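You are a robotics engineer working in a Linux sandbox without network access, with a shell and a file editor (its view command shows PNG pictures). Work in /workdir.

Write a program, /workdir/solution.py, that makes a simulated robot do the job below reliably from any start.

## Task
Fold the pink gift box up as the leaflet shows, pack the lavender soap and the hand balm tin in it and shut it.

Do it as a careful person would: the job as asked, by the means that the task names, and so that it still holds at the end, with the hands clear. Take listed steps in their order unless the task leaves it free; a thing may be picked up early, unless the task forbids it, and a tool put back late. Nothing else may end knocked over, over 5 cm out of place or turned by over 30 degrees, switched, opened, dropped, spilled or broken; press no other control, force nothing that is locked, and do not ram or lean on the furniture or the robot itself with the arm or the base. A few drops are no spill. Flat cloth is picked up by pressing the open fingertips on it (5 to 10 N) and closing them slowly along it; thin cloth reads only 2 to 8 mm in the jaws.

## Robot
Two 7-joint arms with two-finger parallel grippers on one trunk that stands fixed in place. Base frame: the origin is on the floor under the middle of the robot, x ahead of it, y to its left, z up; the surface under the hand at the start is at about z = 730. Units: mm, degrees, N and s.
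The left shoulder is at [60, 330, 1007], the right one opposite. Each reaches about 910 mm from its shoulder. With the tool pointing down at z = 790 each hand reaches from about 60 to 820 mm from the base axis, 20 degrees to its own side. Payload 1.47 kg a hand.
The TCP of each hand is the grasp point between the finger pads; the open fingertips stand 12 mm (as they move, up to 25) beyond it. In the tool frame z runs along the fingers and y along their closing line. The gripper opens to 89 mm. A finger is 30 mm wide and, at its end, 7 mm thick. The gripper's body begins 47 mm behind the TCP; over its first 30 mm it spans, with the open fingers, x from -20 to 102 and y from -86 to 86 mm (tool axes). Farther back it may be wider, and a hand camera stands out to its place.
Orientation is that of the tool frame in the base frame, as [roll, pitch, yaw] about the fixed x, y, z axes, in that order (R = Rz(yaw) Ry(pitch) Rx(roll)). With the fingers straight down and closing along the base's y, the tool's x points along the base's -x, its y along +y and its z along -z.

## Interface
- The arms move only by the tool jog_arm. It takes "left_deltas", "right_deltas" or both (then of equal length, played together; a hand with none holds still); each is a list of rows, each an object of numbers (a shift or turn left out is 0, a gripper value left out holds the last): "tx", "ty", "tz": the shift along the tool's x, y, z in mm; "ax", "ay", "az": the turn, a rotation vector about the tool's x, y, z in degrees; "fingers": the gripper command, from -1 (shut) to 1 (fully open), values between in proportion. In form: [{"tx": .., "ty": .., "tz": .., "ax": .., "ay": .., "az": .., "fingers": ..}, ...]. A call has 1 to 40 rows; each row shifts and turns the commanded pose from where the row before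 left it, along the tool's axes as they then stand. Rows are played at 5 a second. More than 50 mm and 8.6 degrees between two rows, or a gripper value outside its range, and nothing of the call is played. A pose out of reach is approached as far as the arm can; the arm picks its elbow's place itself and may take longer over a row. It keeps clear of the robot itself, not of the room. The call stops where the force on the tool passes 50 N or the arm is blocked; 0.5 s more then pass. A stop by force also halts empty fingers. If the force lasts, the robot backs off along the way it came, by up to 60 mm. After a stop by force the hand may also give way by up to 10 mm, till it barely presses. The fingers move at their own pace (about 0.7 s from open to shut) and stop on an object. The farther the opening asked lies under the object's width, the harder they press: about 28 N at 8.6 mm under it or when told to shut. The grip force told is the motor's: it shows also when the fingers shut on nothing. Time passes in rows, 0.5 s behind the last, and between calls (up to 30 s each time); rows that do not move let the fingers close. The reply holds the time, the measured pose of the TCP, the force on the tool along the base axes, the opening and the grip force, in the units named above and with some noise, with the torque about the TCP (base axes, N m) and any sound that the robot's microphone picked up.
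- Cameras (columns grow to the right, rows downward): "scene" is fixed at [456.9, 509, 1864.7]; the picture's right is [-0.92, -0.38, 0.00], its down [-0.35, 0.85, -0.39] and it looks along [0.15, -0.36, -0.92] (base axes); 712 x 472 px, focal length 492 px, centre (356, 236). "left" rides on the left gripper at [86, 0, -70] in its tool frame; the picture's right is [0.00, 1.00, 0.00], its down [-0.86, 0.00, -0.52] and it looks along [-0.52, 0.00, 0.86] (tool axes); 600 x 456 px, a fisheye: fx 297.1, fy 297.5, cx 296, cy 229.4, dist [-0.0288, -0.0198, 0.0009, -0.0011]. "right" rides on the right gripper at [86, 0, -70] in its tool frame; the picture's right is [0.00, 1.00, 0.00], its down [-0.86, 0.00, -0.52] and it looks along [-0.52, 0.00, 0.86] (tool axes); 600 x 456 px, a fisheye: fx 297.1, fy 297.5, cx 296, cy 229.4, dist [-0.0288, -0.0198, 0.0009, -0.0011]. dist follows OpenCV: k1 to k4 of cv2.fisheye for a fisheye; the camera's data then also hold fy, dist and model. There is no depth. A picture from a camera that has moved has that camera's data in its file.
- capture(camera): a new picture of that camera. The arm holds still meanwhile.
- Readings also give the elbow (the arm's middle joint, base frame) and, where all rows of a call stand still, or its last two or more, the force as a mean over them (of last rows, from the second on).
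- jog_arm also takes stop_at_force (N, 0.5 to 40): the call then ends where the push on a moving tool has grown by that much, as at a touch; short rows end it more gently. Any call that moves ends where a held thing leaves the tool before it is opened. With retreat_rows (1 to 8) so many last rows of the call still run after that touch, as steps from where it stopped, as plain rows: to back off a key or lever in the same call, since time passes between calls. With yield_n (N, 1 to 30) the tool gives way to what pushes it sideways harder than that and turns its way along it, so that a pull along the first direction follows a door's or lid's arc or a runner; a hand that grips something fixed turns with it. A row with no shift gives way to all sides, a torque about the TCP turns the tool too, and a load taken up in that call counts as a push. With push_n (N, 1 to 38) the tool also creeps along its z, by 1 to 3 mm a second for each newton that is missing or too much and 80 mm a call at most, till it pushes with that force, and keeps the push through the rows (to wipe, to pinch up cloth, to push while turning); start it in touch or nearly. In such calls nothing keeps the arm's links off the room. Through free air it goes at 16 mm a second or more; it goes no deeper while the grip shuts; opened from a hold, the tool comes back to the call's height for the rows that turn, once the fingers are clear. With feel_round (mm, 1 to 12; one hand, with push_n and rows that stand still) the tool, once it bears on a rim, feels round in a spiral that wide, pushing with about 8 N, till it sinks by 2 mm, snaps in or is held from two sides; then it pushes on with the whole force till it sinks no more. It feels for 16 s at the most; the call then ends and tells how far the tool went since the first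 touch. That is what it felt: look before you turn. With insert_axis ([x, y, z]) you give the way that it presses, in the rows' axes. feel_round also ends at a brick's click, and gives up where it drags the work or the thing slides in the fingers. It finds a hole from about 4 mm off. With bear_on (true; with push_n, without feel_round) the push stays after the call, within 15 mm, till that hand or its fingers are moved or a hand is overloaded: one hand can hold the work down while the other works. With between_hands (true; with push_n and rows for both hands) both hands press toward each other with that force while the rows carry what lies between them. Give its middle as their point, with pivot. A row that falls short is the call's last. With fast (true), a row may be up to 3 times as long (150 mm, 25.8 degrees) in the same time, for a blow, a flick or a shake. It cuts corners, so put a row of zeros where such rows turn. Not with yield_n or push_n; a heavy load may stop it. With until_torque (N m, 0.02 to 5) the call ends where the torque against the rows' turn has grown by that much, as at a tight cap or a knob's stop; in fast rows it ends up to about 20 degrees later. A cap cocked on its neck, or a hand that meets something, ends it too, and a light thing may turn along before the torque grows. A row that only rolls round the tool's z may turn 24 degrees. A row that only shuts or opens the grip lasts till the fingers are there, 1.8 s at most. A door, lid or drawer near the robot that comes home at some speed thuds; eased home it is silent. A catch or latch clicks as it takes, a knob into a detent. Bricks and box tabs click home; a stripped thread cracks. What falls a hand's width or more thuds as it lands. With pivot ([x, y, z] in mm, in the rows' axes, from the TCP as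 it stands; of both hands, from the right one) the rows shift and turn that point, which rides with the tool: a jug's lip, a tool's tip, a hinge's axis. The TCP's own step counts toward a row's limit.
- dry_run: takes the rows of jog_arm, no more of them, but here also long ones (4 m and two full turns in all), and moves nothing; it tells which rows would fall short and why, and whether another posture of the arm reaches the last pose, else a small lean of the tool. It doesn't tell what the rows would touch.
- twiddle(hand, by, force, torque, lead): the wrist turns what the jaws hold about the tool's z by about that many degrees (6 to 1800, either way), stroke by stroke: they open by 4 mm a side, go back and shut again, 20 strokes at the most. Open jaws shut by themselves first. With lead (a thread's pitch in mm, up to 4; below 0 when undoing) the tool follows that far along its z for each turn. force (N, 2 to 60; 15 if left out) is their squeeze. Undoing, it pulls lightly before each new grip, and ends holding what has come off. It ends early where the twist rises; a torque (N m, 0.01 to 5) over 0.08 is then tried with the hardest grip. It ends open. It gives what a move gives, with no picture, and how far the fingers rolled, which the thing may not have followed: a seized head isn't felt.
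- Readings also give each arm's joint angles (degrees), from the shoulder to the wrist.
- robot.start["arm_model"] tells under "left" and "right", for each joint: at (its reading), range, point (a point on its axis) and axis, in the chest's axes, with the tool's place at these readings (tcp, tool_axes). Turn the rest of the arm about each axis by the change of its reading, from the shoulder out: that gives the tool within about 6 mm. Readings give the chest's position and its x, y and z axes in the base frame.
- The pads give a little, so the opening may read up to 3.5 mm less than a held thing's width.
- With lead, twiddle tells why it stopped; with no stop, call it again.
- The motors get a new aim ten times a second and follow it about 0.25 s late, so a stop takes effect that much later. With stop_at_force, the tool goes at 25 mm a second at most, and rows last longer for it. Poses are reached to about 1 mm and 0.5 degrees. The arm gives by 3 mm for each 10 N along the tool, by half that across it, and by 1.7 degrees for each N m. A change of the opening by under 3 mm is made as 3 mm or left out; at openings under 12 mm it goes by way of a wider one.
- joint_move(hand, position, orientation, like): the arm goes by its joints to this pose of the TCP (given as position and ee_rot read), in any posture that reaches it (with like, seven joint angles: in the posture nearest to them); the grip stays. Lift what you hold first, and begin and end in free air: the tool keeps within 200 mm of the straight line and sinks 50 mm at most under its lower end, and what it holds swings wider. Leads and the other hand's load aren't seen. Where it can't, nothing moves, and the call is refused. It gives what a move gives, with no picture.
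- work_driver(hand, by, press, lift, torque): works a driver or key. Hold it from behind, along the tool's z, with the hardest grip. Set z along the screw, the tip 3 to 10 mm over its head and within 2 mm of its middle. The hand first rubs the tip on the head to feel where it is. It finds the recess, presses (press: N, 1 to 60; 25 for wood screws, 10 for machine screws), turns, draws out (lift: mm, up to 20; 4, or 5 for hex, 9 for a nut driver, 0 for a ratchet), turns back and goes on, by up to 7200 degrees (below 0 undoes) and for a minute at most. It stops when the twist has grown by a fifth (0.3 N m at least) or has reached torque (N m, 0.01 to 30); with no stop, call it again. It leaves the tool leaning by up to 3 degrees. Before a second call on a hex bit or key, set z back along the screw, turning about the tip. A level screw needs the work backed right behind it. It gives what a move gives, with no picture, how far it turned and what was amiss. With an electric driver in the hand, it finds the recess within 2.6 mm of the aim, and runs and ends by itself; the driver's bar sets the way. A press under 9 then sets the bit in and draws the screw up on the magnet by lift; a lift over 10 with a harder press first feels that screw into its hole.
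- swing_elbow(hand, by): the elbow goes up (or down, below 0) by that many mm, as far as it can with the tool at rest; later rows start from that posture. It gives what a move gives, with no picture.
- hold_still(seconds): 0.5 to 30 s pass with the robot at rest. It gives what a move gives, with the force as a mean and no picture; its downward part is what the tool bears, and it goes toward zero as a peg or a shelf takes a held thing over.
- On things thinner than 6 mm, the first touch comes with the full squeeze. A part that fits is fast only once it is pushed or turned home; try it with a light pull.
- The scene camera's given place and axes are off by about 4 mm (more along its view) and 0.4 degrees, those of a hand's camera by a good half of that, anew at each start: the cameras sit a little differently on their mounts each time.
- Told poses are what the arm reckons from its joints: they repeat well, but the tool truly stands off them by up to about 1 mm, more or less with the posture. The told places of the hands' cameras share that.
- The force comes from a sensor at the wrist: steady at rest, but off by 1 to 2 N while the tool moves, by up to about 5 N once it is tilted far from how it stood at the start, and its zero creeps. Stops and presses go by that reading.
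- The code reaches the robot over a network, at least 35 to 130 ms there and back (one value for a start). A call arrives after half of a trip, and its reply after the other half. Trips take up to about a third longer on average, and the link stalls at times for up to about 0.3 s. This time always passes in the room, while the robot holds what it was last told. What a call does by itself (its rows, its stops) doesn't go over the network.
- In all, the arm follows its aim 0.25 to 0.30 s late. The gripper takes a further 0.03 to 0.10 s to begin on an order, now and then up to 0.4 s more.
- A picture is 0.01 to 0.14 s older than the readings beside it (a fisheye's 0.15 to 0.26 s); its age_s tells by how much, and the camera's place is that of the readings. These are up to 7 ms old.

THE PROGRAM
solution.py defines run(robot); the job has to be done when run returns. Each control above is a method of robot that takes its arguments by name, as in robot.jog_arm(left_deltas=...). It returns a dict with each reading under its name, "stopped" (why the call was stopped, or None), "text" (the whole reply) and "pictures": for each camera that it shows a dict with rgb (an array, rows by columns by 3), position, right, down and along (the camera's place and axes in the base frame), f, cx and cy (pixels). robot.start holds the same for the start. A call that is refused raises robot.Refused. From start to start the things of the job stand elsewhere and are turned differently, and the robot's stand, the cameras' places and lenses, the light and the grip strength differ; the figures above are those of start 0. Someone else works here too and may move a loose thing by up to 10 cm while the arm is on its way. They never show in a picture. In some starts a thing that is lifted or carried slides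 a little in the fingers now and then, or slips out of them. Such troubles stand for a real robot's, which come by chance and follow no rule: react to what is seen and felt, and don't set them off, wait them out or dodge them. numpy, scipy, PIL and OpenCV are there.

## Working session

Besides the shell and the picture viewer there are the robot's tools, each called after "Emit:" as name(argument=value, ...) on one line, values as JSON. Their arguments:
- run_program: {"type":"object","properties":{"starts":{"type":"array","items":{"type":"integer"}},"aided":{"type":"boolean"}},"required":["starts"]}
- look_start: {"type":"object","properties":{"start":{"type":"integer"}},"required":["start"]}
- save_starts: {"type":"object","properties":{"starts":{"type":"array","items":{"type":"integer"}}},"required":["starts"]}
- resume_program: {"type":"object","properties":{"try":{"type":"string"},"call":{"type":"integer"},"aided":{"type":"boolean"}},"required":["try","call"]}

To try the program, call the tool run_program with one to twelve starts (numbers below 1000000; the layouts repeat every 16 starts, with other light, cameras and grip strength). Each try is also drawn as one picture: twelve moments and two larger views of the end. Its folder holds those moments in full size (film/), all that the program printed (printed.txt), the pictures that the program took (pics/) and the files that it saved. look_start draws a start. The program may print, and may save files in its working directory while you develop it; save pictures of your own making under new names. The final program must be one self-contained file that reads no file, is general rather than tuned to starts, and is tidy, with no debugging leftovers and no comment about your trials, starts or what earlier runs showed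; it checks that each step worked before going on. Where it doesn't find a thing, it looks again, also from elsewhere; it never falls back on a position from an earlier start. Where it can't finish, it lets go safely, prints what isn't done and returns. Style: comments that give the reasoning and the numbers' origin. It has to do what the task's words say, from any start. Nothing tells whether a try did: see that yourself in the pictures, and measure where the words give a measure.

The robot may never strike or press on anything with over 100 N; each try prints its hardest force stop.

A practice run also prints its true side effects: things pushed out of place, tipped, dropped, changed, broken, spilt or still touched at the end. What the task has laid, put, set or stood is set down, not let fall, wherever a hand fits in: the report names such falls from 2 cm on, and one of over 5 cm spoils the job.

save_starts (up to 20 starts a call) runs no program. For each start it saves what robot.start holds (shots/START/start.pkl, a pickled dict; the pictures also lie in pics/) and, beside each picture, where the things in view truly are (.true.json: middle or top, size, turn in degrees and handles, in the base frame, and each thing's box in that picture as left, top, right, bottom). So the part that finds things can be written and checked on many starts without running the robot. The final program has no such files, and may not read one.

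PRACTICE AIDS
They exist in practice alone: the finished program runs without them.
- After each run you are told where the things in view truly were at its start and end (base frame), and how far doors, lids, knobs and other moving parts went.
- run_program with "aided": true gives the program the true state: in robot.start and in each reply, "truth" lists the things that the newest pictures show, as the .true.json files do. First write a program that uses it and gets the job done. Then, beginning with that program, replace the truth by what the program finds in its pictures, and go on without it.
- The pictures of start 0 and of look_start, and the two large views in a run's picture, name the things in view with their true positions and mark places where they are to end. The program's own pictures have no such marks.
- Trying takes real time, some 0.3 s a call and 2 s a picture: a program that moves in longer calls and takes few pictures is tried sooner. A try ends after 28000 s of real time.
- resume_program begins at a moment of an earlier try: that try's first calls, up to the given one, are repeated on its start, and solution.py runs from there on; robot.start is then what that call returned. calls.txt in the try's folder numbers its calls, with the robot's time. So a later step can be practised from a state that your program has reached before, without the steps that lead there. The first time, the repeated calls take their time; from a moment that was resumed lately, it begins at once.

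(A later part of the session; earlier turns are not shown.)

Emit:
run_program(starts=[2,7,12], aided=true)

```text
start 2: the program ran to its end; ended at 370 s after 211 calls; force stops 0; side effects: none; picture: runs/047_start2/film.png
truly, at the start (base frame, mm): pink gift box middle [557.0, -32.0, 731.0], turned -37.0 degrees; lavender soap middle [524.0, 265.0, 739.0], turned 82.0 degrees; pink gift box inside top [560.0, -28.0, 732.0], turned -37.0 degrees; hand balm tin middle [531.0, -282.0, 739.0], turned -87.0 degrees; pink gift box right front ear middle [593.0, -159.0, 731.0], turned to -0.0 degrees (shut 90.0, open 0.0); pink gift box front wall middle [508.0, -97.0, 731.0], turned to 0.0 degrees (shut 90.0, open 0.0); pink gift box right outer wall middle [651.0, -102.0, 731.0], turned to -0.0 degrees (shut 90.0, open 0.0); pink gift box right wall top middle [677.0, -122.0, 731.0], turned to -0.0 degrees (shut 90.0, open 0.0); pink gift box right inner wall middle [703.0, -142.0, 731.0], turned to -0.0 degrees (shut 90.0, open 0.0); pink gift box left front ear middle [425.0, -32.0, 731.0], turned to -0.0 degrees (shut 90.0, open 0.0); pink gift box left inner wall middle [412.0, 79.0, 731.0], turned to -0.0 degrees (shut 90.0, open 0.0); pink gift box left wall top middle [438.0, 59.0, 731.0], turned to -0.0 degrees (shut 90.0, open 0.0); pink gift box left back ear middle [522.0, 96.0, 731.0], turned to 0.0 degrees (shut 90.0, open 0.0); pink gift box left outer wall middle [464.0, 39.0, 731.0], turned to -0.0 degrees (shut 90.0, open 0.0); pink gift box left lid wing middle [576.0, 160.0, 731.0], turned to 0.0 degrees (shut 90.0, open 0.0); pink gift box right back ear middle [690.0, -31.0, 731.0], turned to 0.0 degrees (shut 90.0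, open 0.0)
truly, at the end (base frame, mm): pink gift box middle [522.0, 0.0, 731.0], turned 90.0 degrees; lavender soap middle [470.0, 450.0, 739.0], turned 180.0 degrees; pink gift box inside top [518.0, 0.0, 732.0], turned 90.0 degrees; pink gift box tuck flap middle [460.0, 0.0, 920.0], turned to 1.1 degrees (shut 90.0, open 0.0); pink gift box left lid wing middle [464.0, -100.0, 843.0], turned to 0.1 degrees (shut 90.0, open 0.0); pink gift box right lid wing middle [464.0, 101.0, 843.0], turned to 0.7 degrees (shut 90.0, open 0.0); pink gift box lid middle [464.0, 0.0, 843.0], turned to 0.1 degrees (shut 90.0, open 0.0); pink gift box left front ear middle [578.0, -105.0, 760.0], turned to -8.2 degrees (shut 90.0, open 0.0); pink gift box front wall middle [574.0, 0.0, 762.0], turned to 87.4 degrees (shut 90.0, open 0.0); pink gift box left back ear middle [469.0, -106.0, 760.0], turned to -1.0 degrees (shut 90.0, open 0.0); pink gift box left outer wall middle [522.0, -117.0, 731.0], turned to 0.0 degrees (shut 90.0, open 0.0); pink gift box left wall top middle [522.0, -150.0, 731.0], turned to -0.0 degrees (shut 90.0, open 0.0); pink gift box right back ear middle [491.0, 85.0, 762.0], turned to 85.9 degrees (shut 90.0, open 0.0); pink gift box left inner wall middle [522.0, -183.0, 731.0], turned to 0.0 degrees (shut 90.0, open 0.0); pink gift box right front ear middle [552.0, 83.0, 761.0], turned to 90.2 degrees (shut 90.0, open 0.0); pink gift box back wall middle [469.0, 0.0, 762.0], turned to 86.4 degrees (shut 90.0, open 0.0)
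truly, parts that move: pink gift box right front ear turns from 90 (shut) to 0 (open) degrees: -0 at the start, -20.5 to 152 on the way, 90.2 at the end; pink gift box front wall turns from 90 (shut) to 0 (open) degrees: 0 at the start, 0 to 146.7 on the way, 87.4 at the end; pink gift box right outer wall turns from 90 (shut) to 0 (open) degrees: -0 at the start, -0.1 to 0.2 on the way, 0.1 at the end; pink gift box right wall top turns from 90 (shut) to 0 (open) degrees: -0 at the start, -0.3 to -0 on the way, -0.2 at the end; pink gift box right inner wall turns from 90 (shut) to 0 (open) degrees: -0 at the start, -0 to 0.3 on the way, 0.2 at the end; pink gift box left front ear turns from 90 (shut) to 0 (open) degrees: -0 at the start, -20.5 to -0 on the way, -8.2 at the end; pink gift box left inner wall turns from 90 (shut) to 0 (open) degrees: -0 at the start, -0 to 0.1 on the way, 0 at the end; pink gift box left wall top turns from 90 (shut) to 0 (open) degrees: -0 at the start, -0 to -0 on the way, -0 at the end
moving the lavender soap aside: the lavender soap slipped from the left hand
Stopped: folding the ears in did not work. Not done: fold the ears in, fold the side walls, press the tabs home, pack the soap, pack the tin, fold the lid's flaps, shut the lid.
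peaks {'drag': 13, 'press': 15, 'fold_front': 14, 'overfold': 13, 'fold_back': 15} end front=87 fe-=90 fe+=-8 back=87 be-=86 be+=-1

start 7: the program ran to its end; ended at 375 s after 213 calls; force stops 0; side effects: none; picture: runs/047_start7/film.png
truly, at the start (base frame, mm): pink gift box middle [602.0, 35.0, 731.0], turned -158.0 degrees; lavender soap middle [562.0, 350.0, 739.0], turned -35.0 degrees; pink gift box inside top [604.0, 31.0, 732.0], turned -158.0 degrees; hand balm tin middle [596.0, -255.0, 739.0], turned -100.0 degrees; pink gift box front wall middle [572.0, 111.0, 731.0], turned to 0.0 degrees (shut 90.0, open 0.0); pink gift box right front ear middle [474.0, 70.0, 731.0], turned to -0.0 degrees (shut 90.0, open 0.0); pink gift box left front ear middle [671.0, 149.0, 731.0], turned to -0.0 degrees (shut 90.0, open 0.0); pink gift box right outer wall middle [494.0, -9.0, 731.0], turned to -0.0 degrees (shut 90.0, open 0.0); pink gift box right wall top middle [463.0, -21.0, 731.0], turned to -0.0 degrees (shut 90.0, open 0.0); pink gift box right inner wall middle [433.0, -33.0, 731.0], turned to -0.0 degrees (shut 90.0, open 0.0); pink gift box left outer wall middle [711.0, 79.0, 731.0], turned to -0.0 degrees (shut 90.0, open 0.0); pink gift box right lid wing middle [570.0, -154.0, 731.0], turned to 0.0 degrees (shut 90.0, open 0.0); pink gift box left wall top middle [742.0, 91.0, 731.0], turned to -0.0 degrees (shut 90.0, open 0.0); pink gift box right back ear middle [534.0, -79.0, 731.0], turned to 0.0 degrees (shut 90.0, open 0.0); pink gift box back wall middle [633.0, -41.0, 731.0], turned to -0.0 degrees (shut 90.0, open 0.0); pink gift box left inner wall middle [772.0, 103.0, 731.0], turned to -0.0 degrees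 (shut 90.0, open 0.0)
truly, at the end (base frame, mm): pink gift box middle [525.0, 0.0, 731.0], turned 90.0 degrees; lavender soap middle [523.0, 452.0, 739.0], turned 0.0 degrees; pink gift box inside top [521.0, 0.0, 732.0], turned 90.0 degrees; pink gift box tuck flap middle [454.0, 0.0, 920.0], turned to 1.1 degrees (shut 90.0, open 0.0); pink gift box left lid wing middle [462.0, -100.0, 843.0], turned to 0.1 degrees (shut 90.0, open 0.0); pink gift box right lid wing middle [462.0, 101.0, 843.0], turned to 0.6 degrees (shut 90.0, open 0.0); pink gift box lid middle [462.0, 0.0, 842.0], turned to -0.2 degrees (shut 90.0, open 0.0); pink gift box left front ear middle [580.0, -105.0, 760.0], turned to -8.8 degrees (shut 90.0, open 0.0); pink gift box front wall middle [577.0, 0.0, 762.0], turned to 87.6 degrees (shut 90.0, open 0.0); pink gift box left back ear middle [467.0, -105.0, 760.0], turned to -9.4 degrees (shut 90.0, open 0.0); pink gift box left outer wall middle [525.0, -117.0, 731.0], turned to 0.0 degrees (shut 90.0, open 0.0); pink gift box left wall top middle [525.0, -150.0, 731.0], turned to -0.0 degrees (shut 90.0, open 0.0); pink gift box right back ear middle [493.0, 85.0, 762.0], turned to 86.6 degrees (shut 90.0, open 0.0); pink gift box left inner wall middle [525.0, -183.0, 731.0], turned to 0.0 degrees (shut 90.0, open 0.0); pink gift box right front ear middle [555.0, 83.0, 761.0], turned to 90.5 degrees (shut 90.0, open 0.0); pink gift box back wall middle [471.0, 0.0, 762.0], turned to 84.1 degrees (shut 90.0, open 0.0)
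truly, parts that move: pink gift box front wall turns from 90 (shut) to 0 (open) degrees: 0 at the start, 0 to 147.1 on the way, 87.6 at the end; pink gift box right front ear turns from 90 (shut) to 0 (open) degrees: -0 at the start, -21.5 to 152.8 on the way, 90.5 at the end; pink gift box left front ear turns from 90 (shut) to 0 (open) degrees: -0 at the start, -21.5 to -0 on the way, -8.8 at the end; pink gift box right outer wall turns from 90 (shut) to 0 (open) degrees: -0 at the start, -0 to 0.4 on the way, 0 at the end; pink gift box right wall top turns from 90 (shut) to 0 (open) degrees: -0 at the start, -0.3 to -0 on the way, -0.2 at the end; pink gift box right inner wall turns from 90 (shut) to 0 (open) degrees: -0 at the start, -0 to 0.3 on the way, 0.2 at the end; pink gift box left outer wall turns from 90 (shut) to 0 (open) degrees: -0 at the start, -0 to 0.1 on the way, 0 at the end; pink gift box right lid wing turns from 90 (shut) to 0 (open) degrees: 0 at the start, -0.1 to 0.6 on the way, 0.6 at the end
Stopped: folding the ears in did not work. Not done: fold the ears in, fold the side walls, press the tabs home, pack the soap, pack the tin, fold the lid's flaps, shut the lid.
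peaks {'drag': 11, 'press': 14, 'fold_front': 13, 'overfold': 12, 'fold_back': 13} end front=88 fe-=90 fe+=-9 back=84 be-=87 be+=-9

start 12: the program ran to its end; ended at 363 s after 198 calls; force stops 0; side effects: none; picture: runs/047_start12/film.png
truly, at the start (base frame, mm): pink gift box middle [618.0, -38.0, 731.0], turned -114.0 degrees; lavender soap middle [715.0, 367.0, 739.0], turned -133.0 degrees; pink gift box inside top [622.0, -40.0, 732.0], turned -114.0 degrees; hand balm tin middle [617.0, -288.0, 739.0], turned -95.0 degrees; pink gift box right front ear middle [501.0, -101.0, 731.0], turned to -0.0 degrees (shut 90.0, open 0.0); pink gift box right inner wall middle [542.0, -204.0, 731.0], turned to -0.0 degrees (shut 90.0, open 0.0); pink gift box right wall top middle [556.0, -175.0, 731.0], turned to -0.0 degrees (shut 90.0, open 0.0); pink gift box right outer wall middle [570.0, -145.0, 731.0], turned to -0.0 degrees (shut 90.0, open 0.0); pink gift box front wall middle [544.0, -4.0, 731.0], turned to 0.0 degrees (shut 90.0, open 0.0); pink gift box right back ear middle [648.0, -168.0, 731.0], turned to 0.0 degrees (shut 90.0, open 0.0); pink gift box left front ear middle [589.0, 91.0, 731.0], turned to -0.0 degrees (shut 90.0, open 0.0); pink gift box back wall middle [693.0, -72.0, 731.0], turned to -0.0 degrees (shut 90.0, open 0.0); pink gift box right lid wing middle [725.0, -197.0, 731.0], turned to 0.0 degrees (shut 90.0, open 0.0); pink gift box left outer wall middle [667.0, 68.0, 731.0], turned to -0.0 degrees (shut 90.0, open 0.0); pink gift box left wall top middle [681.0, 99.0, 731.0], turned to -0.0 degrees (shut 90.0, open 0.0); pink gift box left inner wall middle [694.0, 128.0, 731.0], turned to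 -0.0 degrees (shut 90.0, open 0.0)
truly, at the end (base frame, mm): pink gift box middle [555.0, 2.0, 731.0], turned 90.0 degrees; lavender soap middle [574.0, 450.0, 739.0], turned -179.0 degrees; pink gift box inside top [551.0, 2.0, 732.0], turned 90.0 degrees; pink gift box tuck flap middle [494.0, 2.0, 920.0], turned to 1.1 degrees (shut 90.0, open 0.0); pink gift box left lid wing middle [497.0, -99.0, 843.0], turned to 0.4 degrees (shut 90.0, open 0.0); pink gift box right lid wing middle [498.0, 103.0, 843.0], turned to 0.1 degrees (shut 90.0, open 0.0); pink gift box lid middle [498.0, 2.0, 843.0], turned to -0.1 degrees (shut 90.0, open 0.0); pink gift box left front ear middle [611.0, -104.0, 760.0], turned to -12.9 degrees (shut 90.0, open 0.0); pink gift box left back ear middle [499.0, -103.0, 760.0], turned to -7.2 degrees (shut 90.0, open 0.0); pink gift box front wall middle [607.0, 1.0, 762.0], turned to 87.8 degrees (shut 90.0, open 0.0); pink gift box left outer wall middle [554.0, -115.0, 731.0], turned to 0.0 degrees (shut 90.0, open 0.0); pink gift box left wall top middle [554.0, -149.0, 731.0], turned to -0.0 degrees (shut 90.0, open 0.0); pink gift box left inner wall middle [554.0, -181.0, 731.0], turned to 0.0 degrees (shut 90.0, open 0.0); pink gift box back wall middle [502.0, 2.0, 762.0], turned to 86.9 degrees (shut 90.0, open 0.0); pink gift box right back ear middle [525.0, 87.0, 761.0], turned to 86.6 degrees (shut 90.0, open 0.0); pink gift box right front ear middle [585.0, 85.0, 761.0], turned to 90.0 degrees (shut 90.0, open 0.0)
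truly, parts that move: pink gift box right front ear turns from 90 (shut) to 0 (open) degrees: -0 at the start, -27.7 to 155.4 on the way, 90 at the end; pink gift box right inner wall turns from 90 (shut) to 0 (open) degrees: -0 at the start, -0 to 0.3 on the way, 0.2 at the end; pink gift box right wall top turns from 90 (shut) to 0 (open) degrees: -0 at the start, -0.3 to -0 on the way, -0.2 at the end; pink gift box right outer wall turns from 90 (shut) to 0 (open) degrees: -0 at the start, -0 to 0.6 on the way, 0.6 at the end; pink gift box front wall turns from 90 (shut) to 0 (open) degrees: 0 at the start, 0 to 149.9 on the way, 87.8 at the end; pink gift box right back ear turns from 90 (shut) to 0 (open) degrees: 0 at the start, -19.1 to 153.8 on the way, 86.6 at the end; pink gift box left front ear turns from 90 (shut) to 0 (open) degrees: -0 at the start, -27.7 to -0 on the way, -12.9 at the end; pink gift box back wall turns from 90 (shut) to 0 (open) degrees: -0 at the start, -0 to 149 on the way, 86.9 at the end
Stopped: folding the ears in did not work. Not done: fold the ears in, fold the side walls, press the tabs home, pack the soap, pack the tin, fold the lid's flaps, shut the lid.
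peaks {'drag': 12, 'press': 15, 'fold_front': 14, 'overfold': 14, 'fold_back': 15} end front=87 fe-=90 fe+=-13 back=87 be-=87 be+=-7
```

```bash
cd /workdir && ls && cat dev/b.sh && wc -l dev/*.py && ls runs | tail -20
```

```text
__pycache__
dev
pics
runs
shots
solution.py
start0
#!/bin/bash
# b.sh [extra files]: build solution.py
cd /workdir; cat dev/core.py dev/sight.py dev/steps.py dev/job.py "$@" > solution.py; python3 -m py_compile solution.py
    35 dev/cam.py
   215 dev/core.py
   203 dev/core_aided.py
    85 dev/debug.py
    48 dev/full.py
   264 dev/job.py
    50 dev/k.py
    26 dev/lib0.py
   114 dev/lib1.py
     4 dev/m1.py
    16 dev/mont.py
    15 dev/show.py
   226 dev/sight.py
   365 dev/steps.py
   325 dev/steps_aided.py
   289 dev/steps_old.py
    28 dev/t.py
    19 dev/t2.py
    69 dev/truth.py
    40 dev/vt.py
  2436 total
043_start0
044_start1
044_start10
044_start11
044_start12
044_start13
044_start14
044_start15
044_start2
044_start4
044_start6
044_start7
044_start8
045_start12
045_start2
045_start7
046_start7
047_start12
047_start2
047_start7
```

```bash
cd /workdir && cat dev/job.py
```

```text
EARS = ("front ear", "back ear")
TRIES = 3


class Job:
    def __init__(self, robot):
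        self.rig = Rig(robot)
        self.mount = {h: np.zeros(6) for h in HANDS}
        self.angles = dict.fromkeys(list(BLANK)[1:], 0.0)
        self.box = self.edge = None
        self.places, self.locked = {}, set()

    def pictures(self, hands=HANDS):
        return [View(self.rig.robot.capture(camera=h)["pictures"][h], h, self.mount) for h in hands]

    def watch(self, target, bearing=0.0):
        free = [h for h in HANDS if h not in self.rig.holding]
        try:
            for h in free:
                stand_by(self.rig, h, target, bearing * SIDE[h])
        except Trouble:
            for h in free[::-1]:
                stand_by(self.rig, h, target, bearing * SIDE[h])
        return self.pictures()

    def survey(self):
        for target in ((600, 0), (520, 120), (520, -120)):
            views = self.watch(target)
            box = search(views, self.angles, Frame(560, 0, 0), 240, 180)
            for bearing in (70, -70):
                views += self.watch(box.at(60, 0, 0), bearing)
            self.mount.update({h: np.zeros(6) for h in HANDS})
            self.box, _, quality = fit(views, box, self.angles, [], HANDS)
            self.edge = find_edge(views)
            if quality > 0.6 and self.edge:
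                return views
        raise Trouble("the flat box or the table's edge is not to be seen")

    def measure(self, views, box, angles, creases):
        box = fit(views, box, angles, [])[0]
        for name in creases:
            close = [view for view in views if view.hand in self.rig.holding and name[0] in EARS]
            angles = {**angles, name: scan(close or views, box, angles, name, np.arange(-16.0, 111, 2))[0]}
        return fit(views, box, angles, [name for name in creases if name[0] not in EARS])

    def look(self, expected=None, creases=()):
        expected = {**self.angles, **(expected or {})}
        for bearing in (0, 40, -40):
            views = self.watch(self.box.at(60 * (expected["back"] < 45), 0, 0), bearing)
            best = self.measure(views, self.box, expected, creases)
            if best[2] < 0.65:
                again = [self.measure(views, search(views, angles, self.box, 144, 180), angles, creases) for angles in (expected, self.angles)]
                best = max([best] + again, key=lambda result: result[2])
            if best[2] > 0.45:
                self.box, self.angles = best[:2]
                return views
        raise Trouble("the box is not to be made out")

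    def confirm(self):
        box, _, quality = fit(self.pictures(), self.box, self.angles, [])
        if quality < 0.35 or not box.near(self.box, 6, 6, 3):
            raise Trouble("the box has been moved")

    def back_off(self):
        rig = self.rig
        for h in sorted(HANDS, key=lambda h: h in rig.holding):
            what = rig.holding.get(h)
            if what in SIZE:
                set_down(rig, h, rig.p[h][2] - TABLE - 25, 4)
            elif what == WALL:
                release(rig, h, self.box)
            elif what == PRESS:
                let_go(rig, h)
            elif rig.p[h][2] < TABLE + 250:
                rig.sync(h)
                if rig.opening(h) > 1:
                    rig.grip(h, jaws(rig.opening(h) + 10))
                rig.by(h, -70 * rig.R[h][:, 2], step=15)
            rise(rig, h)

    def achieve(self, what, done, step, expected=None, creases=(), tries=TRIES):
        for _ in range(tries):
            if done():
                return
            try:
                step()
            except Trouble as trouble:
                print(f"{what}: {trouble}")
                self.back_off()
            self.look(expected, creases)
        if not done():
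            raise Trouble(f"{what} did not work")

    def fold(self, what, least, step, expected):
        self.achieve(what, lambda: all(self.angles[name] >= angle for name, angle in least.items()), step, expected, list(least))

    def spot(self, name, views, around, reach, floor=TABLE):
        place, match = max((find_thing([view], name, around, reach, floor) for view in views), key=lambda found: found[1])
        return place if match > 0.62 else None

    def find(self, name):
        middle = self.edge + 200
        for hands, y in ((HANDS, 0), (["left"], 330), (["right"], -330)):
            for h in hands:
                stand_by(self.rig, h, (middle, y))
            place = self.spot(name, self.pictures(hands), (middle, 0), (200, 600))
            if place:
                return place
        raise Trouble(f"the {name} is not to be seen")

    def fetch(self, name):
        place = self.places.pop(name, None)
        for _ in range(TRIES):
            place = place or self.find(name)
            h = "left" if place.o[1] > 0 else "right"
            p, R = grasp(name, place)
            come_over(self.rig, h, p, R)
            self.rig.go(h, p + 110 * UP, R, 1.0)
            aimed, place = place, self.spot(name, self.pictures([h]), place.o[:2], (130, 130))
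            if place and np.linalg.norm(place.o - aimed.o) < 30:
                place = Frame(*place.o[:2], aimed.yaw + wrap(2 * (place.yaw - aimed.yaw)) / 2)
                pick(self.rig, h, name, place, 13)
                return h
        raise Trouble(f"the {name} is not where it was seen")

    def clear_away(self, name):
        def step():
            h = self.fetch(name)
            spot = Frame(self.edge + (120 if name == SOAP else 200), 450 * SIDE[h], 0)
            park(self.rig, h, spot)
            self.places[name] = self.spot(name, self.pictures([h]), spot.o[:2], (60, 60))

        self.achieve(f"moving the {name} aside", lambda: self.places.get(name) and abs(self.places[name].o[1]) > 420, step)

    def front_up(self):
        goal = Frame(self.edge + 72, 0, 0)

        def pull():
            way, track = plan_drag(self.box, goal, self.edge)
            drag(self.rig, way, track, self.confirm)
            self.box = way[-1]

        def step():
            self.achieve("pulling the blank to the edge", lambda: self.box.near(goal, 7, 40, 4), pull, tries=7)
            fold_front(self.rig, self.box, self.confirm)

        self.fold("raising the front wall", {"front": 82}, step, {"front": 88, ("front ear", 1): -13, ("front ear", -1): -13})

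    def back_up(self):
        goal = Frame(min(self.edge + 200, 625), -40, 180)

        def turn_round():
            rig, box = self.rig, self.box
            take_front(rig, "right", box, 35, tool(-box.v), 2, self.confirm)
            carry(rig, "right", box, goal)
            self.box = goal
            rig.grip("right", jaws(20))
            let_go(rig, "right")

        def step():
            self.achieve("turning the blank round", lambda: self.box.near(goal, 8, 30, 4), turn_round)
            fold_back(self.rig, self.box, self.confirm)

        self.fold("raising the back wall", {"back": 82}, step, {"back": 88, ("back ear", 1): -9, ("back ear", -1): -9})

    def let_loose(self):
        for h in list(self.rig.holding):
            release(self.rig, h, self.box)
            self.look()

    def get_ready(self, side):
        """One hand takes the front wall, the other comes to that side of the box and is returned."""
        rig = self.rig
        holder, worker = HANDS if side > 0 else HANDS[::-1]
        if holder not in rig.holding:
            self.let_loose()
            box = self.box
            take_front(rig, holder, box, -25 * side, tool(side * box.v, -side * box.v, 42), 0 if self.locked else 2, self.confirm)
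            goal = Frame(np.clip(525, self.edge + 105, self.edge + 170), 0, 180)
            if not box.near(goal, 10, 20, 5):
                carry(rig, holder, box, goal)
                self.box = goal
            self.look()
        out = side * self.box.v
        come_over(rig, worker, self.box.o + 200 * out, tool(-out, out, 62))
        return worker

    def ears_in(self, side):
        def step():
            h = self.get_ready(side)
            for end, ear in zip((-1, 1), EARS):
                if self.angles[ear, side] < 76:
                    fold_ear(self.rig, h, self.box, side, end)

        self.fold("folding the ears in", {(ear, side): 76 for ear in EARS}, step, {(ear, side): 86 for ear in EARS})

    def side_up(self, side):
        def step():
            h = self.get_ready(side)
            raise_side(self.rig, h, self.box, side)
            roll_side(self.rig, h, self.box, side)

        self.fold("folding a side wall", {("outer", side): 82}, step, {("outer", side): 90, ("top", side): 86, ("inner", side): 94})

    def lock(self, side):
        self.let_loose()
        clicks = self.rig.clicks
        press_tab(self.rig, "right" if side > 0 else "left", self.box, side, self.confirm)
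        self.locked.add(side)
        self.look()

    def packed(self, name, views):
        place = self.spot(name, views, self.box.o[:2], (70, 70), TABLE + CARD)
        return place if place and np.all(np.abs(self.box.of(place.o)[:2]) < (35, 65)) else None

    def put_in(self, name, v):
        self.achieve(f"packing the {name}", lambda: self.packed(name, self.pictures()), lambda: pack(self.rig, self.fetch(name), self.box, v))

    def flaps(self, side):
        def step():
            h = self.get_ready(side)
            if self.angles["tuck"] < 50:
                crease_tuck(self.rig, h, self.box, side)
            if self.angles["wing", side] < 82:
                fold_wing(self.rig, h, self.box, side)

        self.fold("folding the lid's flaps", {"tuck": 50, ("wing", side): 82}, step, {"tuck": 62, ("wing", side): 90})

    def shut(self):
        self.let_loose()
        self.fold("shutting the lid", {"lid": 85}, lambda: shut_lid(self.rig, "right", self.box, self.confirm), {"lid": 90, "tuck": 89})

    def stages(self):
        def start():
            views = self.survey()
            self.places = {name: self.spot(name, views[:2], (self.edge + 200, 0), (200, 600)) for name in SIZE}

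        return [("find the box", start),
                ("make room", lambda: [self.clear_away(name) for name in SIZE]),
                ("raise the front wall", self.front_up),
                ("raise the back wall", self.back_up),
                ("fold the ears in", lambda: [self.ears_in(side) for side in (-1, 1)]),
                ("fold the side walls", lambda: [self.side_up(side) for side in (1, -1)]),
                ("press the tabs home", lambda: [self.lock(side) for side in (-1, 1)]),
                ("pack the soap", lambda: self.put_in(SOAP, -27)),
                ("pack the tin", lambda: self.put_in(TIN, 30)),
                ("fold the lid's flaps", lambda: [self.flaps(side) for side in (-1, 1)]),
                ("shut the lid", self.shut)]


def run(robot):
    job = Job(robot)
    stages = job.stages()
    for k, (_, stage) in enumerate(stages):
        try:
            stage()
        except Trouble as trouble:
            print(f"Stopped: {trouble}. Not done: {', '.join(name for name, _ in stages[k:])}.")
            with suppress(Trouble):
                job.back_off()
            return
    print("The box is folded, packed and shut.")
```

```bash
cd /workdir && cat dev/sight.py
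```

```text
SOAP, TIN = "lavender soap", "hand balm tin"
SIZE = {SOAP: (72, 46, 19), TIN: (45, 45, 18)}


def rectangle(u0, u1, v0, v1):
    return [(u0, v0), (u1, v0), (u1, v1), (u0, v1)]


def make_blank():
    panels = {"base": (None, None, rectangle(-51, 51, -85.8, 85.8)),
              "front": ("base", (-51, 0), rectangle(-51, -112, -83.4, 83.4)),
              "back": ("base", (51, 0), rectangle(51, 113, -83.4, 83.4)),
              "lid": ("back", (113, 0), rectangle(113, 212.7, -77.5, 77.5)),
              "tuck": ("lid", (212.7, 0), [(212.7, -74), (250, -74), (264, -68), (270, -54), (270, 54), (264, 68), (250, 74), (212.7, 74)])}
    ear = [(53, 83.4), (111, 83.4), (109, 105), (94, 130.5), (53, 130.5)]
    for side in (1, -1):
        for name, parent, crease, outline in (
                ("front ear", "front", 83.4, [(-u, v) for u, v in ear]),
                ("back ear", "back", 83.4, ear),
                ("wing", "lid", 77.5, [(116, 77.5), (210, 77.5), (190, 132), (158, 132), (140, 120), (125, 100)]),
                ("outer", "base", 85.8, rectangle(-51, 51, 85.8, 148)),
                ("top", ("outer", side), 148, rectangle(-51, 51, 148, 152.7)),
                ("inner", ("top", side), 152.7, [(-49, 152.7), (49, 152.7), (46, 213), (-46, 213)])):
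            panels[name, side] = parent, (0, side * crease), [(u, side * v) for u, v in outline]
    return panels


BLANK = make_blank()


def trace(outline, spacing):
    """Points along a closed outline, and the outline's direction at each."""
    points, along = [], []
    for a, b in zip(np.array(outline, float), np.roll(outline, -1, 0)):
        length = np.linalg.norm(b - a)
        n = max(1, round(length / spacing))
        points += [a + (b - a) * k / n for k in range(n)]
        along += [(b - a) / length] * n
    return np.array(points), np.array(along)


RIMS = {name: trace(panel[2], 5) for name, panel in BLANK.items()}


def placements(angles):
    """For each panel the turn and shift that take it from the flat blank to its place in the box's frame."""
    placed = {"base": (np.eye(3), vec(0, 0, CARD / 2))}
    for name, (parent, crease, _) in list(BLANK.items())[1:]:
        R, t = placed[parent]
        c = vec(*crease, 0)
        fold = turn(np.cross(c / np.linalg.norm(c), UP), angles[name])
        placed[name] = R @ fold, t + R @ (c - fold @ c)
    return placed


def rim(box, angles, ahead=0.0):
    """The panels' outlines in the base frame, as one list of points, each moved `ahead` mm along its outline."""
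    local = [(RIMS[name][0] + ahead * RIMS[name][1]) @ R[:, :2].T + t for name, (R, t) in placements(angles).items()]
    return box.o + np.vstack(local) @ np.array([box.u, box.v, UP])


CUTS = np.cumsum([len(points) for points, _ in RIMS.values()])[:-1]


def sample(image, pixels, outside=0.0):
    return map_coordinates(image, [pixels[..., 1], pixels[..., 0]], order=1, cval=outside)


class View:
    def __init__(self, picture, hand, mount):
        self.hand, self.mount, self.origin = hand, mount, np.array(picture["position"], float)
        self.axes = np.array([picture[k] for k in ("right", "down", "along")], float)
        self.focal, self.centre, self.dist = vec(picture["f"], picture["fy"]), vec(picture["cx"], picture["cy"]), picture["dist"]
        self.r, self.g, self.b = r, g, b = cv2.GaussianBlur(np.float32(picture["rgb"]) + 8, (0, 0), 0.7).transpose(2, 0, 1)
        red, yellow, lit = np.log(r / g), np.log(g / b), np.maximum(r, g) > 50
        woody = (yellow > 0.16) & (red > 0.03) & (red < yellow + 0.05) & (r > 110)
        wood_red, wood_yellow = (np.median(red[woody]), np.median(yellow[woody])) if woody.sum() > 500 else (0.18, 0.35)
        tint = red - yellow - (wood_red - wood_yellow)
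        self.pink = tint * g
        self.wood = np.float32((tint < 0.11) & (yellow > 0.12) & (red > 0) & (r > 80))
        self.card = np.clip(np.minimum((tint - 0.11) / 0.06, np.maximum((tint - 0.28) / 0.06, (r - 205) / 30)), -1, 1) * lit
        lilac = np.minimum(0.25 * (wood_red + wood_yellow) - 0.045 - red - yellow, 0.03 - yellow)
        self.shows = {SOAP: np.clip(np.minimum(lilac / 0.03, (b - 100) / 30), -1, 1) * lit,
                      TIN: np.clip(np.log(g / np.maximum(r, b)) / 0.08, -1, 1) * lit}

    def project(self, points, mount=None):
        mount = self.mount[self.hand] if mount is None else mount
        p = ((points - self.origin) @ self.axes.T - mount[:3]) @ turn(mount[3:], 1)
        off = np.hypot(p[..., 0], p[..., 1]) + 1e-9
        theta = np.minimum(np.arctan2(off, p[..., 2]), 1.5)
        radius = theta * np.polyval([*self.dist[::-1], 1], theta ** 2)
        return p[..., :2] * (radius / off)[..., None] * self.focal + self.centre

    def silhouette(self, pixels):
        """The panels filled in, at twice the picture's resolution."""
        canvas = np.zeros(np.multiply(self.card.shape, 2), np.uint8)
        for outline in np.split(pixels, CUTS):
            cv2.fillPoly(canvas, [np.int32(np.round(outline * 16))], 1, shift=3)
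        return canvas

    def match_edges(self, box, angles, reach):
        """Rim points on the silhouette that the picture could show, their outward normals, and where it does show them."""
        pixels = self.project(rim(box, angles))
        canvas = np.float32(self.silhouette(pixels))
        normal = (self.project(rim(box, angles, 1.0)) - pixels)[:, ::-1] * (1, -1)
        normal /= np.linalg.norm(normal, axis=1, keepdims=True) + 1e-9
        sign = np.round(sample(canvas, 2 * (pixels - normal), 1) - sample(canvas, 2 * (pixels + normal), 1))
        normal *= sign[:, None]
        clear = (sign != 0) & (sample(canvas, 2 * (pixels + 4 * normal), 1) < 0.5) & (sample(canvas, 2 * (pixels - 3 * normal)) > 0.5)
        lit = np.minimum(*(sample(self.r, pixels + k * normal) for k in (-4, 4))) > 50
        index = np.flatnonzero(clear & lit)
        steps = np.arange(-reach - 3, reach + 3.1, 0.5)
        line = pixels[index, None] + steps[:, None] * normal[index, None]
        card, pink = sample(self.card, line), sample(self.pink, line)
        drop = np.maximum(pink[:, 4:-8] - pink[:, 8:-4], 0) * ((card[:, :-12] > 0.3) & (card[:, 12:] < -0.3))
        near = np.abs(steps[6:-6] - steps[6:-6][np.argmax(drop / (1 + np.abs(steps[6:-6]) / reach), 1), None]) <= 1
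        weight = drop ** 2 * near
        offset = (weight @ steps[6:-6]) / (weight.sum(1) + 1e-9)
        return index, normal[index], pixels[index] + offset[:, None] * normal[index], drop.max(1, initial=0) > 8


def fit(views, box, angles, free, mounts=()):
    """Pose of the box, the angles named in `free` and the mounts of the hands named in `mounts`, by the silhouette's edges."""
    def unpack(x):
        return (Frame(*x[:3]), {**angles, **dict(zip(free, x[3:]))},
                dict(zip(mounts, x[3 + len(free):].reshape(-1, 6))))

    x = prior = np.r_[box.o[:2], box.yaw, [angles[name] for name in free], np.zeros(6 * len(mounts))]
    spread = np.r_[100, 100, 30, [10] * len(free), [2.5, 2.5, 2.5, 0.25, 0.25, 0.25] * len(mounts)]
    for reach in (14, 8, 5, 3, 3):
        matches = [view.match_edges(*unpack(x)[:2], reach) for view in views]

        def misses(x):
            frame, bends, mount = unpack(x)
            points = rim(frame, bends)
            return np.concatenate([((view.project(points[i], mount.get(view.hand)) - q) * n).sum(1)[found]
                                   for view, (i, n, q, found) in zip(views, matches)])

        miss = misses(x)
        slope = np.transpose([(misses(x + 0.01 * e) - miss) / 0.01 for e in np.eye(len(x))])
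        step = np.zeros(len(x))
        for _ in range(6):
            weighted = slope.T / 9 / (1 + ((miss + slope @ step) / (reach / 4)) ** 2)
            step = -np.linalg.solve(weighted @ slope + np.diag(spread ** -2.0), weighted @ miss + (x - prior) / spread ** 2)
        x = x + step
        for view in views:
            view.mount.update(unpack(x)[2])
    agreed = np.sum(np.abs(misses(x)) < 1.5)
    return *unpack(x)[:2], agreed / max(60, sum(len(m[0]) for m in matches))


def search(views, angles, box, reach, spin):
    """The pose within `reach` mm and `spin` degrees of `box` at which most of the panels' area falls on card."""
    points = rim(Frame(0, 0, 0), angles)
    points = np.vstack([0.85 * p[::6] + 0.15 * p.mean(0) for p in np.split(points, CUTS)])
    cards = [cv2.GaussianBlur(np.clip(view.pink / 40 - 1, -1, 1) * (view.r > 50), (0, 0), 3) for view in views]
    for steps, turns in ((np.arange(-reach, reach + 1, 16), np.arange(-spin, spin, 10)), (np.arange(-16, 17, 4), np.arange(-8, 9, 2))):
        shifts = np.array([(box.o[0] + x, box.o[1] + y, 0) for x in steps for y in steps])
        scores = [sum(sample(card, view.project(shifts[:, None] + points @ turn(UP, box.yaw + t).T)).sum(1) for view, card in zip(views, cards))
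                  for t in turns]
        k, i = np.unravel_index(np.argmax(scores), np.shape(scores))
        box = Frame(*shifts[i, :2], box.yaw + turns[k])
    return box


def find_edge(views):
    """The x at which the table's near edge runs."""
    xs = np.arange(200.0, 620.0)
    grid = np.stack(np.meshgrid(xs, np.arange(-300, 301, 10), TABLE, indexing="ij"), -1)[:, :, 0]
    wood = np.mean([sample(view.wood, view.project(grid)) for view in views], (0, 2))
    step = np.convolve(wood, np.repeat([1, -1], 6) / 6, "same")[6:-6]
    return xs[6 + np.argmax(step)] if step.max() > 0.15 else None


def find_thing(views, name, around, reach, floor=TABLE):
    """Where the soap or the tin lies within `reach` (x, y) of `around`: a frame with u along it, and how well it matched."""
    length, width, height = SIZE[name]
    cell = 1.0 if max(reach) < 200 else 2.0
    xs, ys = (np.arange(c - r - 50, c + r + 50, cell) for c, r in zip(around, reach))
    grid = np.stack(np.meshgrid(xs, ys, floor, indexing="ij"), -1)[:, :, 0]
    maps = [np.minimum(*(sample(view.shows[name], view.project(grid + z * UP)) for z in (4, height - 2))) for view in views]
    plan = np.float32(np.mean(maps, 0))
    dx, dy = np.meshgrid(*[np.arange(-52, 52.1, cell)] * 2, indexing="ij")
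    corner, best = (8 if name == SOAP else width / 2), (-np.inf, None)
    for yaw in range(-90, 90, 3 * int(cell) if name == SOAP else 180):
        along, across = np.abs(dx * cos(yaw) + dy * sin(yaw)), np.abs(dy * cos(yaw) - dx * sin(yaw))
        beyond = np.hypot(np.maximum(along - length / 2 + corner, 0), np.maximum(across - width / 2 + corner, 0)) - corner
        inside, ring = (beyond < 0) & (beyond > -15), (beyond >= 0) & (beyond < 9)
        match = cv2.filter2D(plan, -1, np.float32(inside / inside.sum() - ring / ring.sum()) / 2)
        i, j = np.unravel_index(np.argmax(match), match.shape)
        if match[i, j] > best[0]:
            best = match[i, j], Frame(xs[i], ys[j], yaw if name == SOAP else 0, floor)
    return best[::-1]


def family(name):
    """The panel and all that hang on it."""
    return [name] + [n for child, panel in BLANK.items() if panel[0] == name for n in family(child)]


OWNER = np.concatenate([[k] * len(points) for k, (points, _) in enumerate(RIMS.values())])
CUT_EDGE = np.concatenate([[not any(other != name and cv2.pointPolygonTest(np.float32(BLANK[other][2]), tuple(p), True) > -1 for other in BLANK)
                            for p in RIMS[name][0]] for name in BLANK])


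def scan(views, box, angles, name, tries):
    """Of the angles to try for one crease, the one at which the pictures show its panels' cut edges best."""
    chosen = CUT_EDGE & np.isin(OWNER, [list(BLANK).index(n) for n in family(name)])
    scores = []
    for angle in tries:
        bent = {**angles, name: angle}
        points, ahead = rim(box, bent)[chosen], rim(box, bent, 1.0)[chosen]
        score = 0
        for view in views:
            pixels = view.project(points)
            normal = (view.project(ahead) - pixels)[:, ::-1] * (1, -1)
            normal /= np.linalg.norm(normal, axis=1, keepdims=True) + 1e-9
            line = pixels + np.arange(-2, 3)[:, None, None] * normal
            blue, green = sample(view.b, line, 1), sample(view.g, line, 1)
            contrast = np.maximum(np.log(blue.max(0) / blue.min(0)), np.log(green.max(0) / green.min(0)))
            card = sample(view.card, pixels + np.array([-4, 4])[:, None, None] * normal).max(0) > 0
            score += np.mean(np.minimum(contrast, 0.3) / 0.3 * card) / len(views)
        scores.append(score)
    return tries[np.argmax(scores)], scores
```

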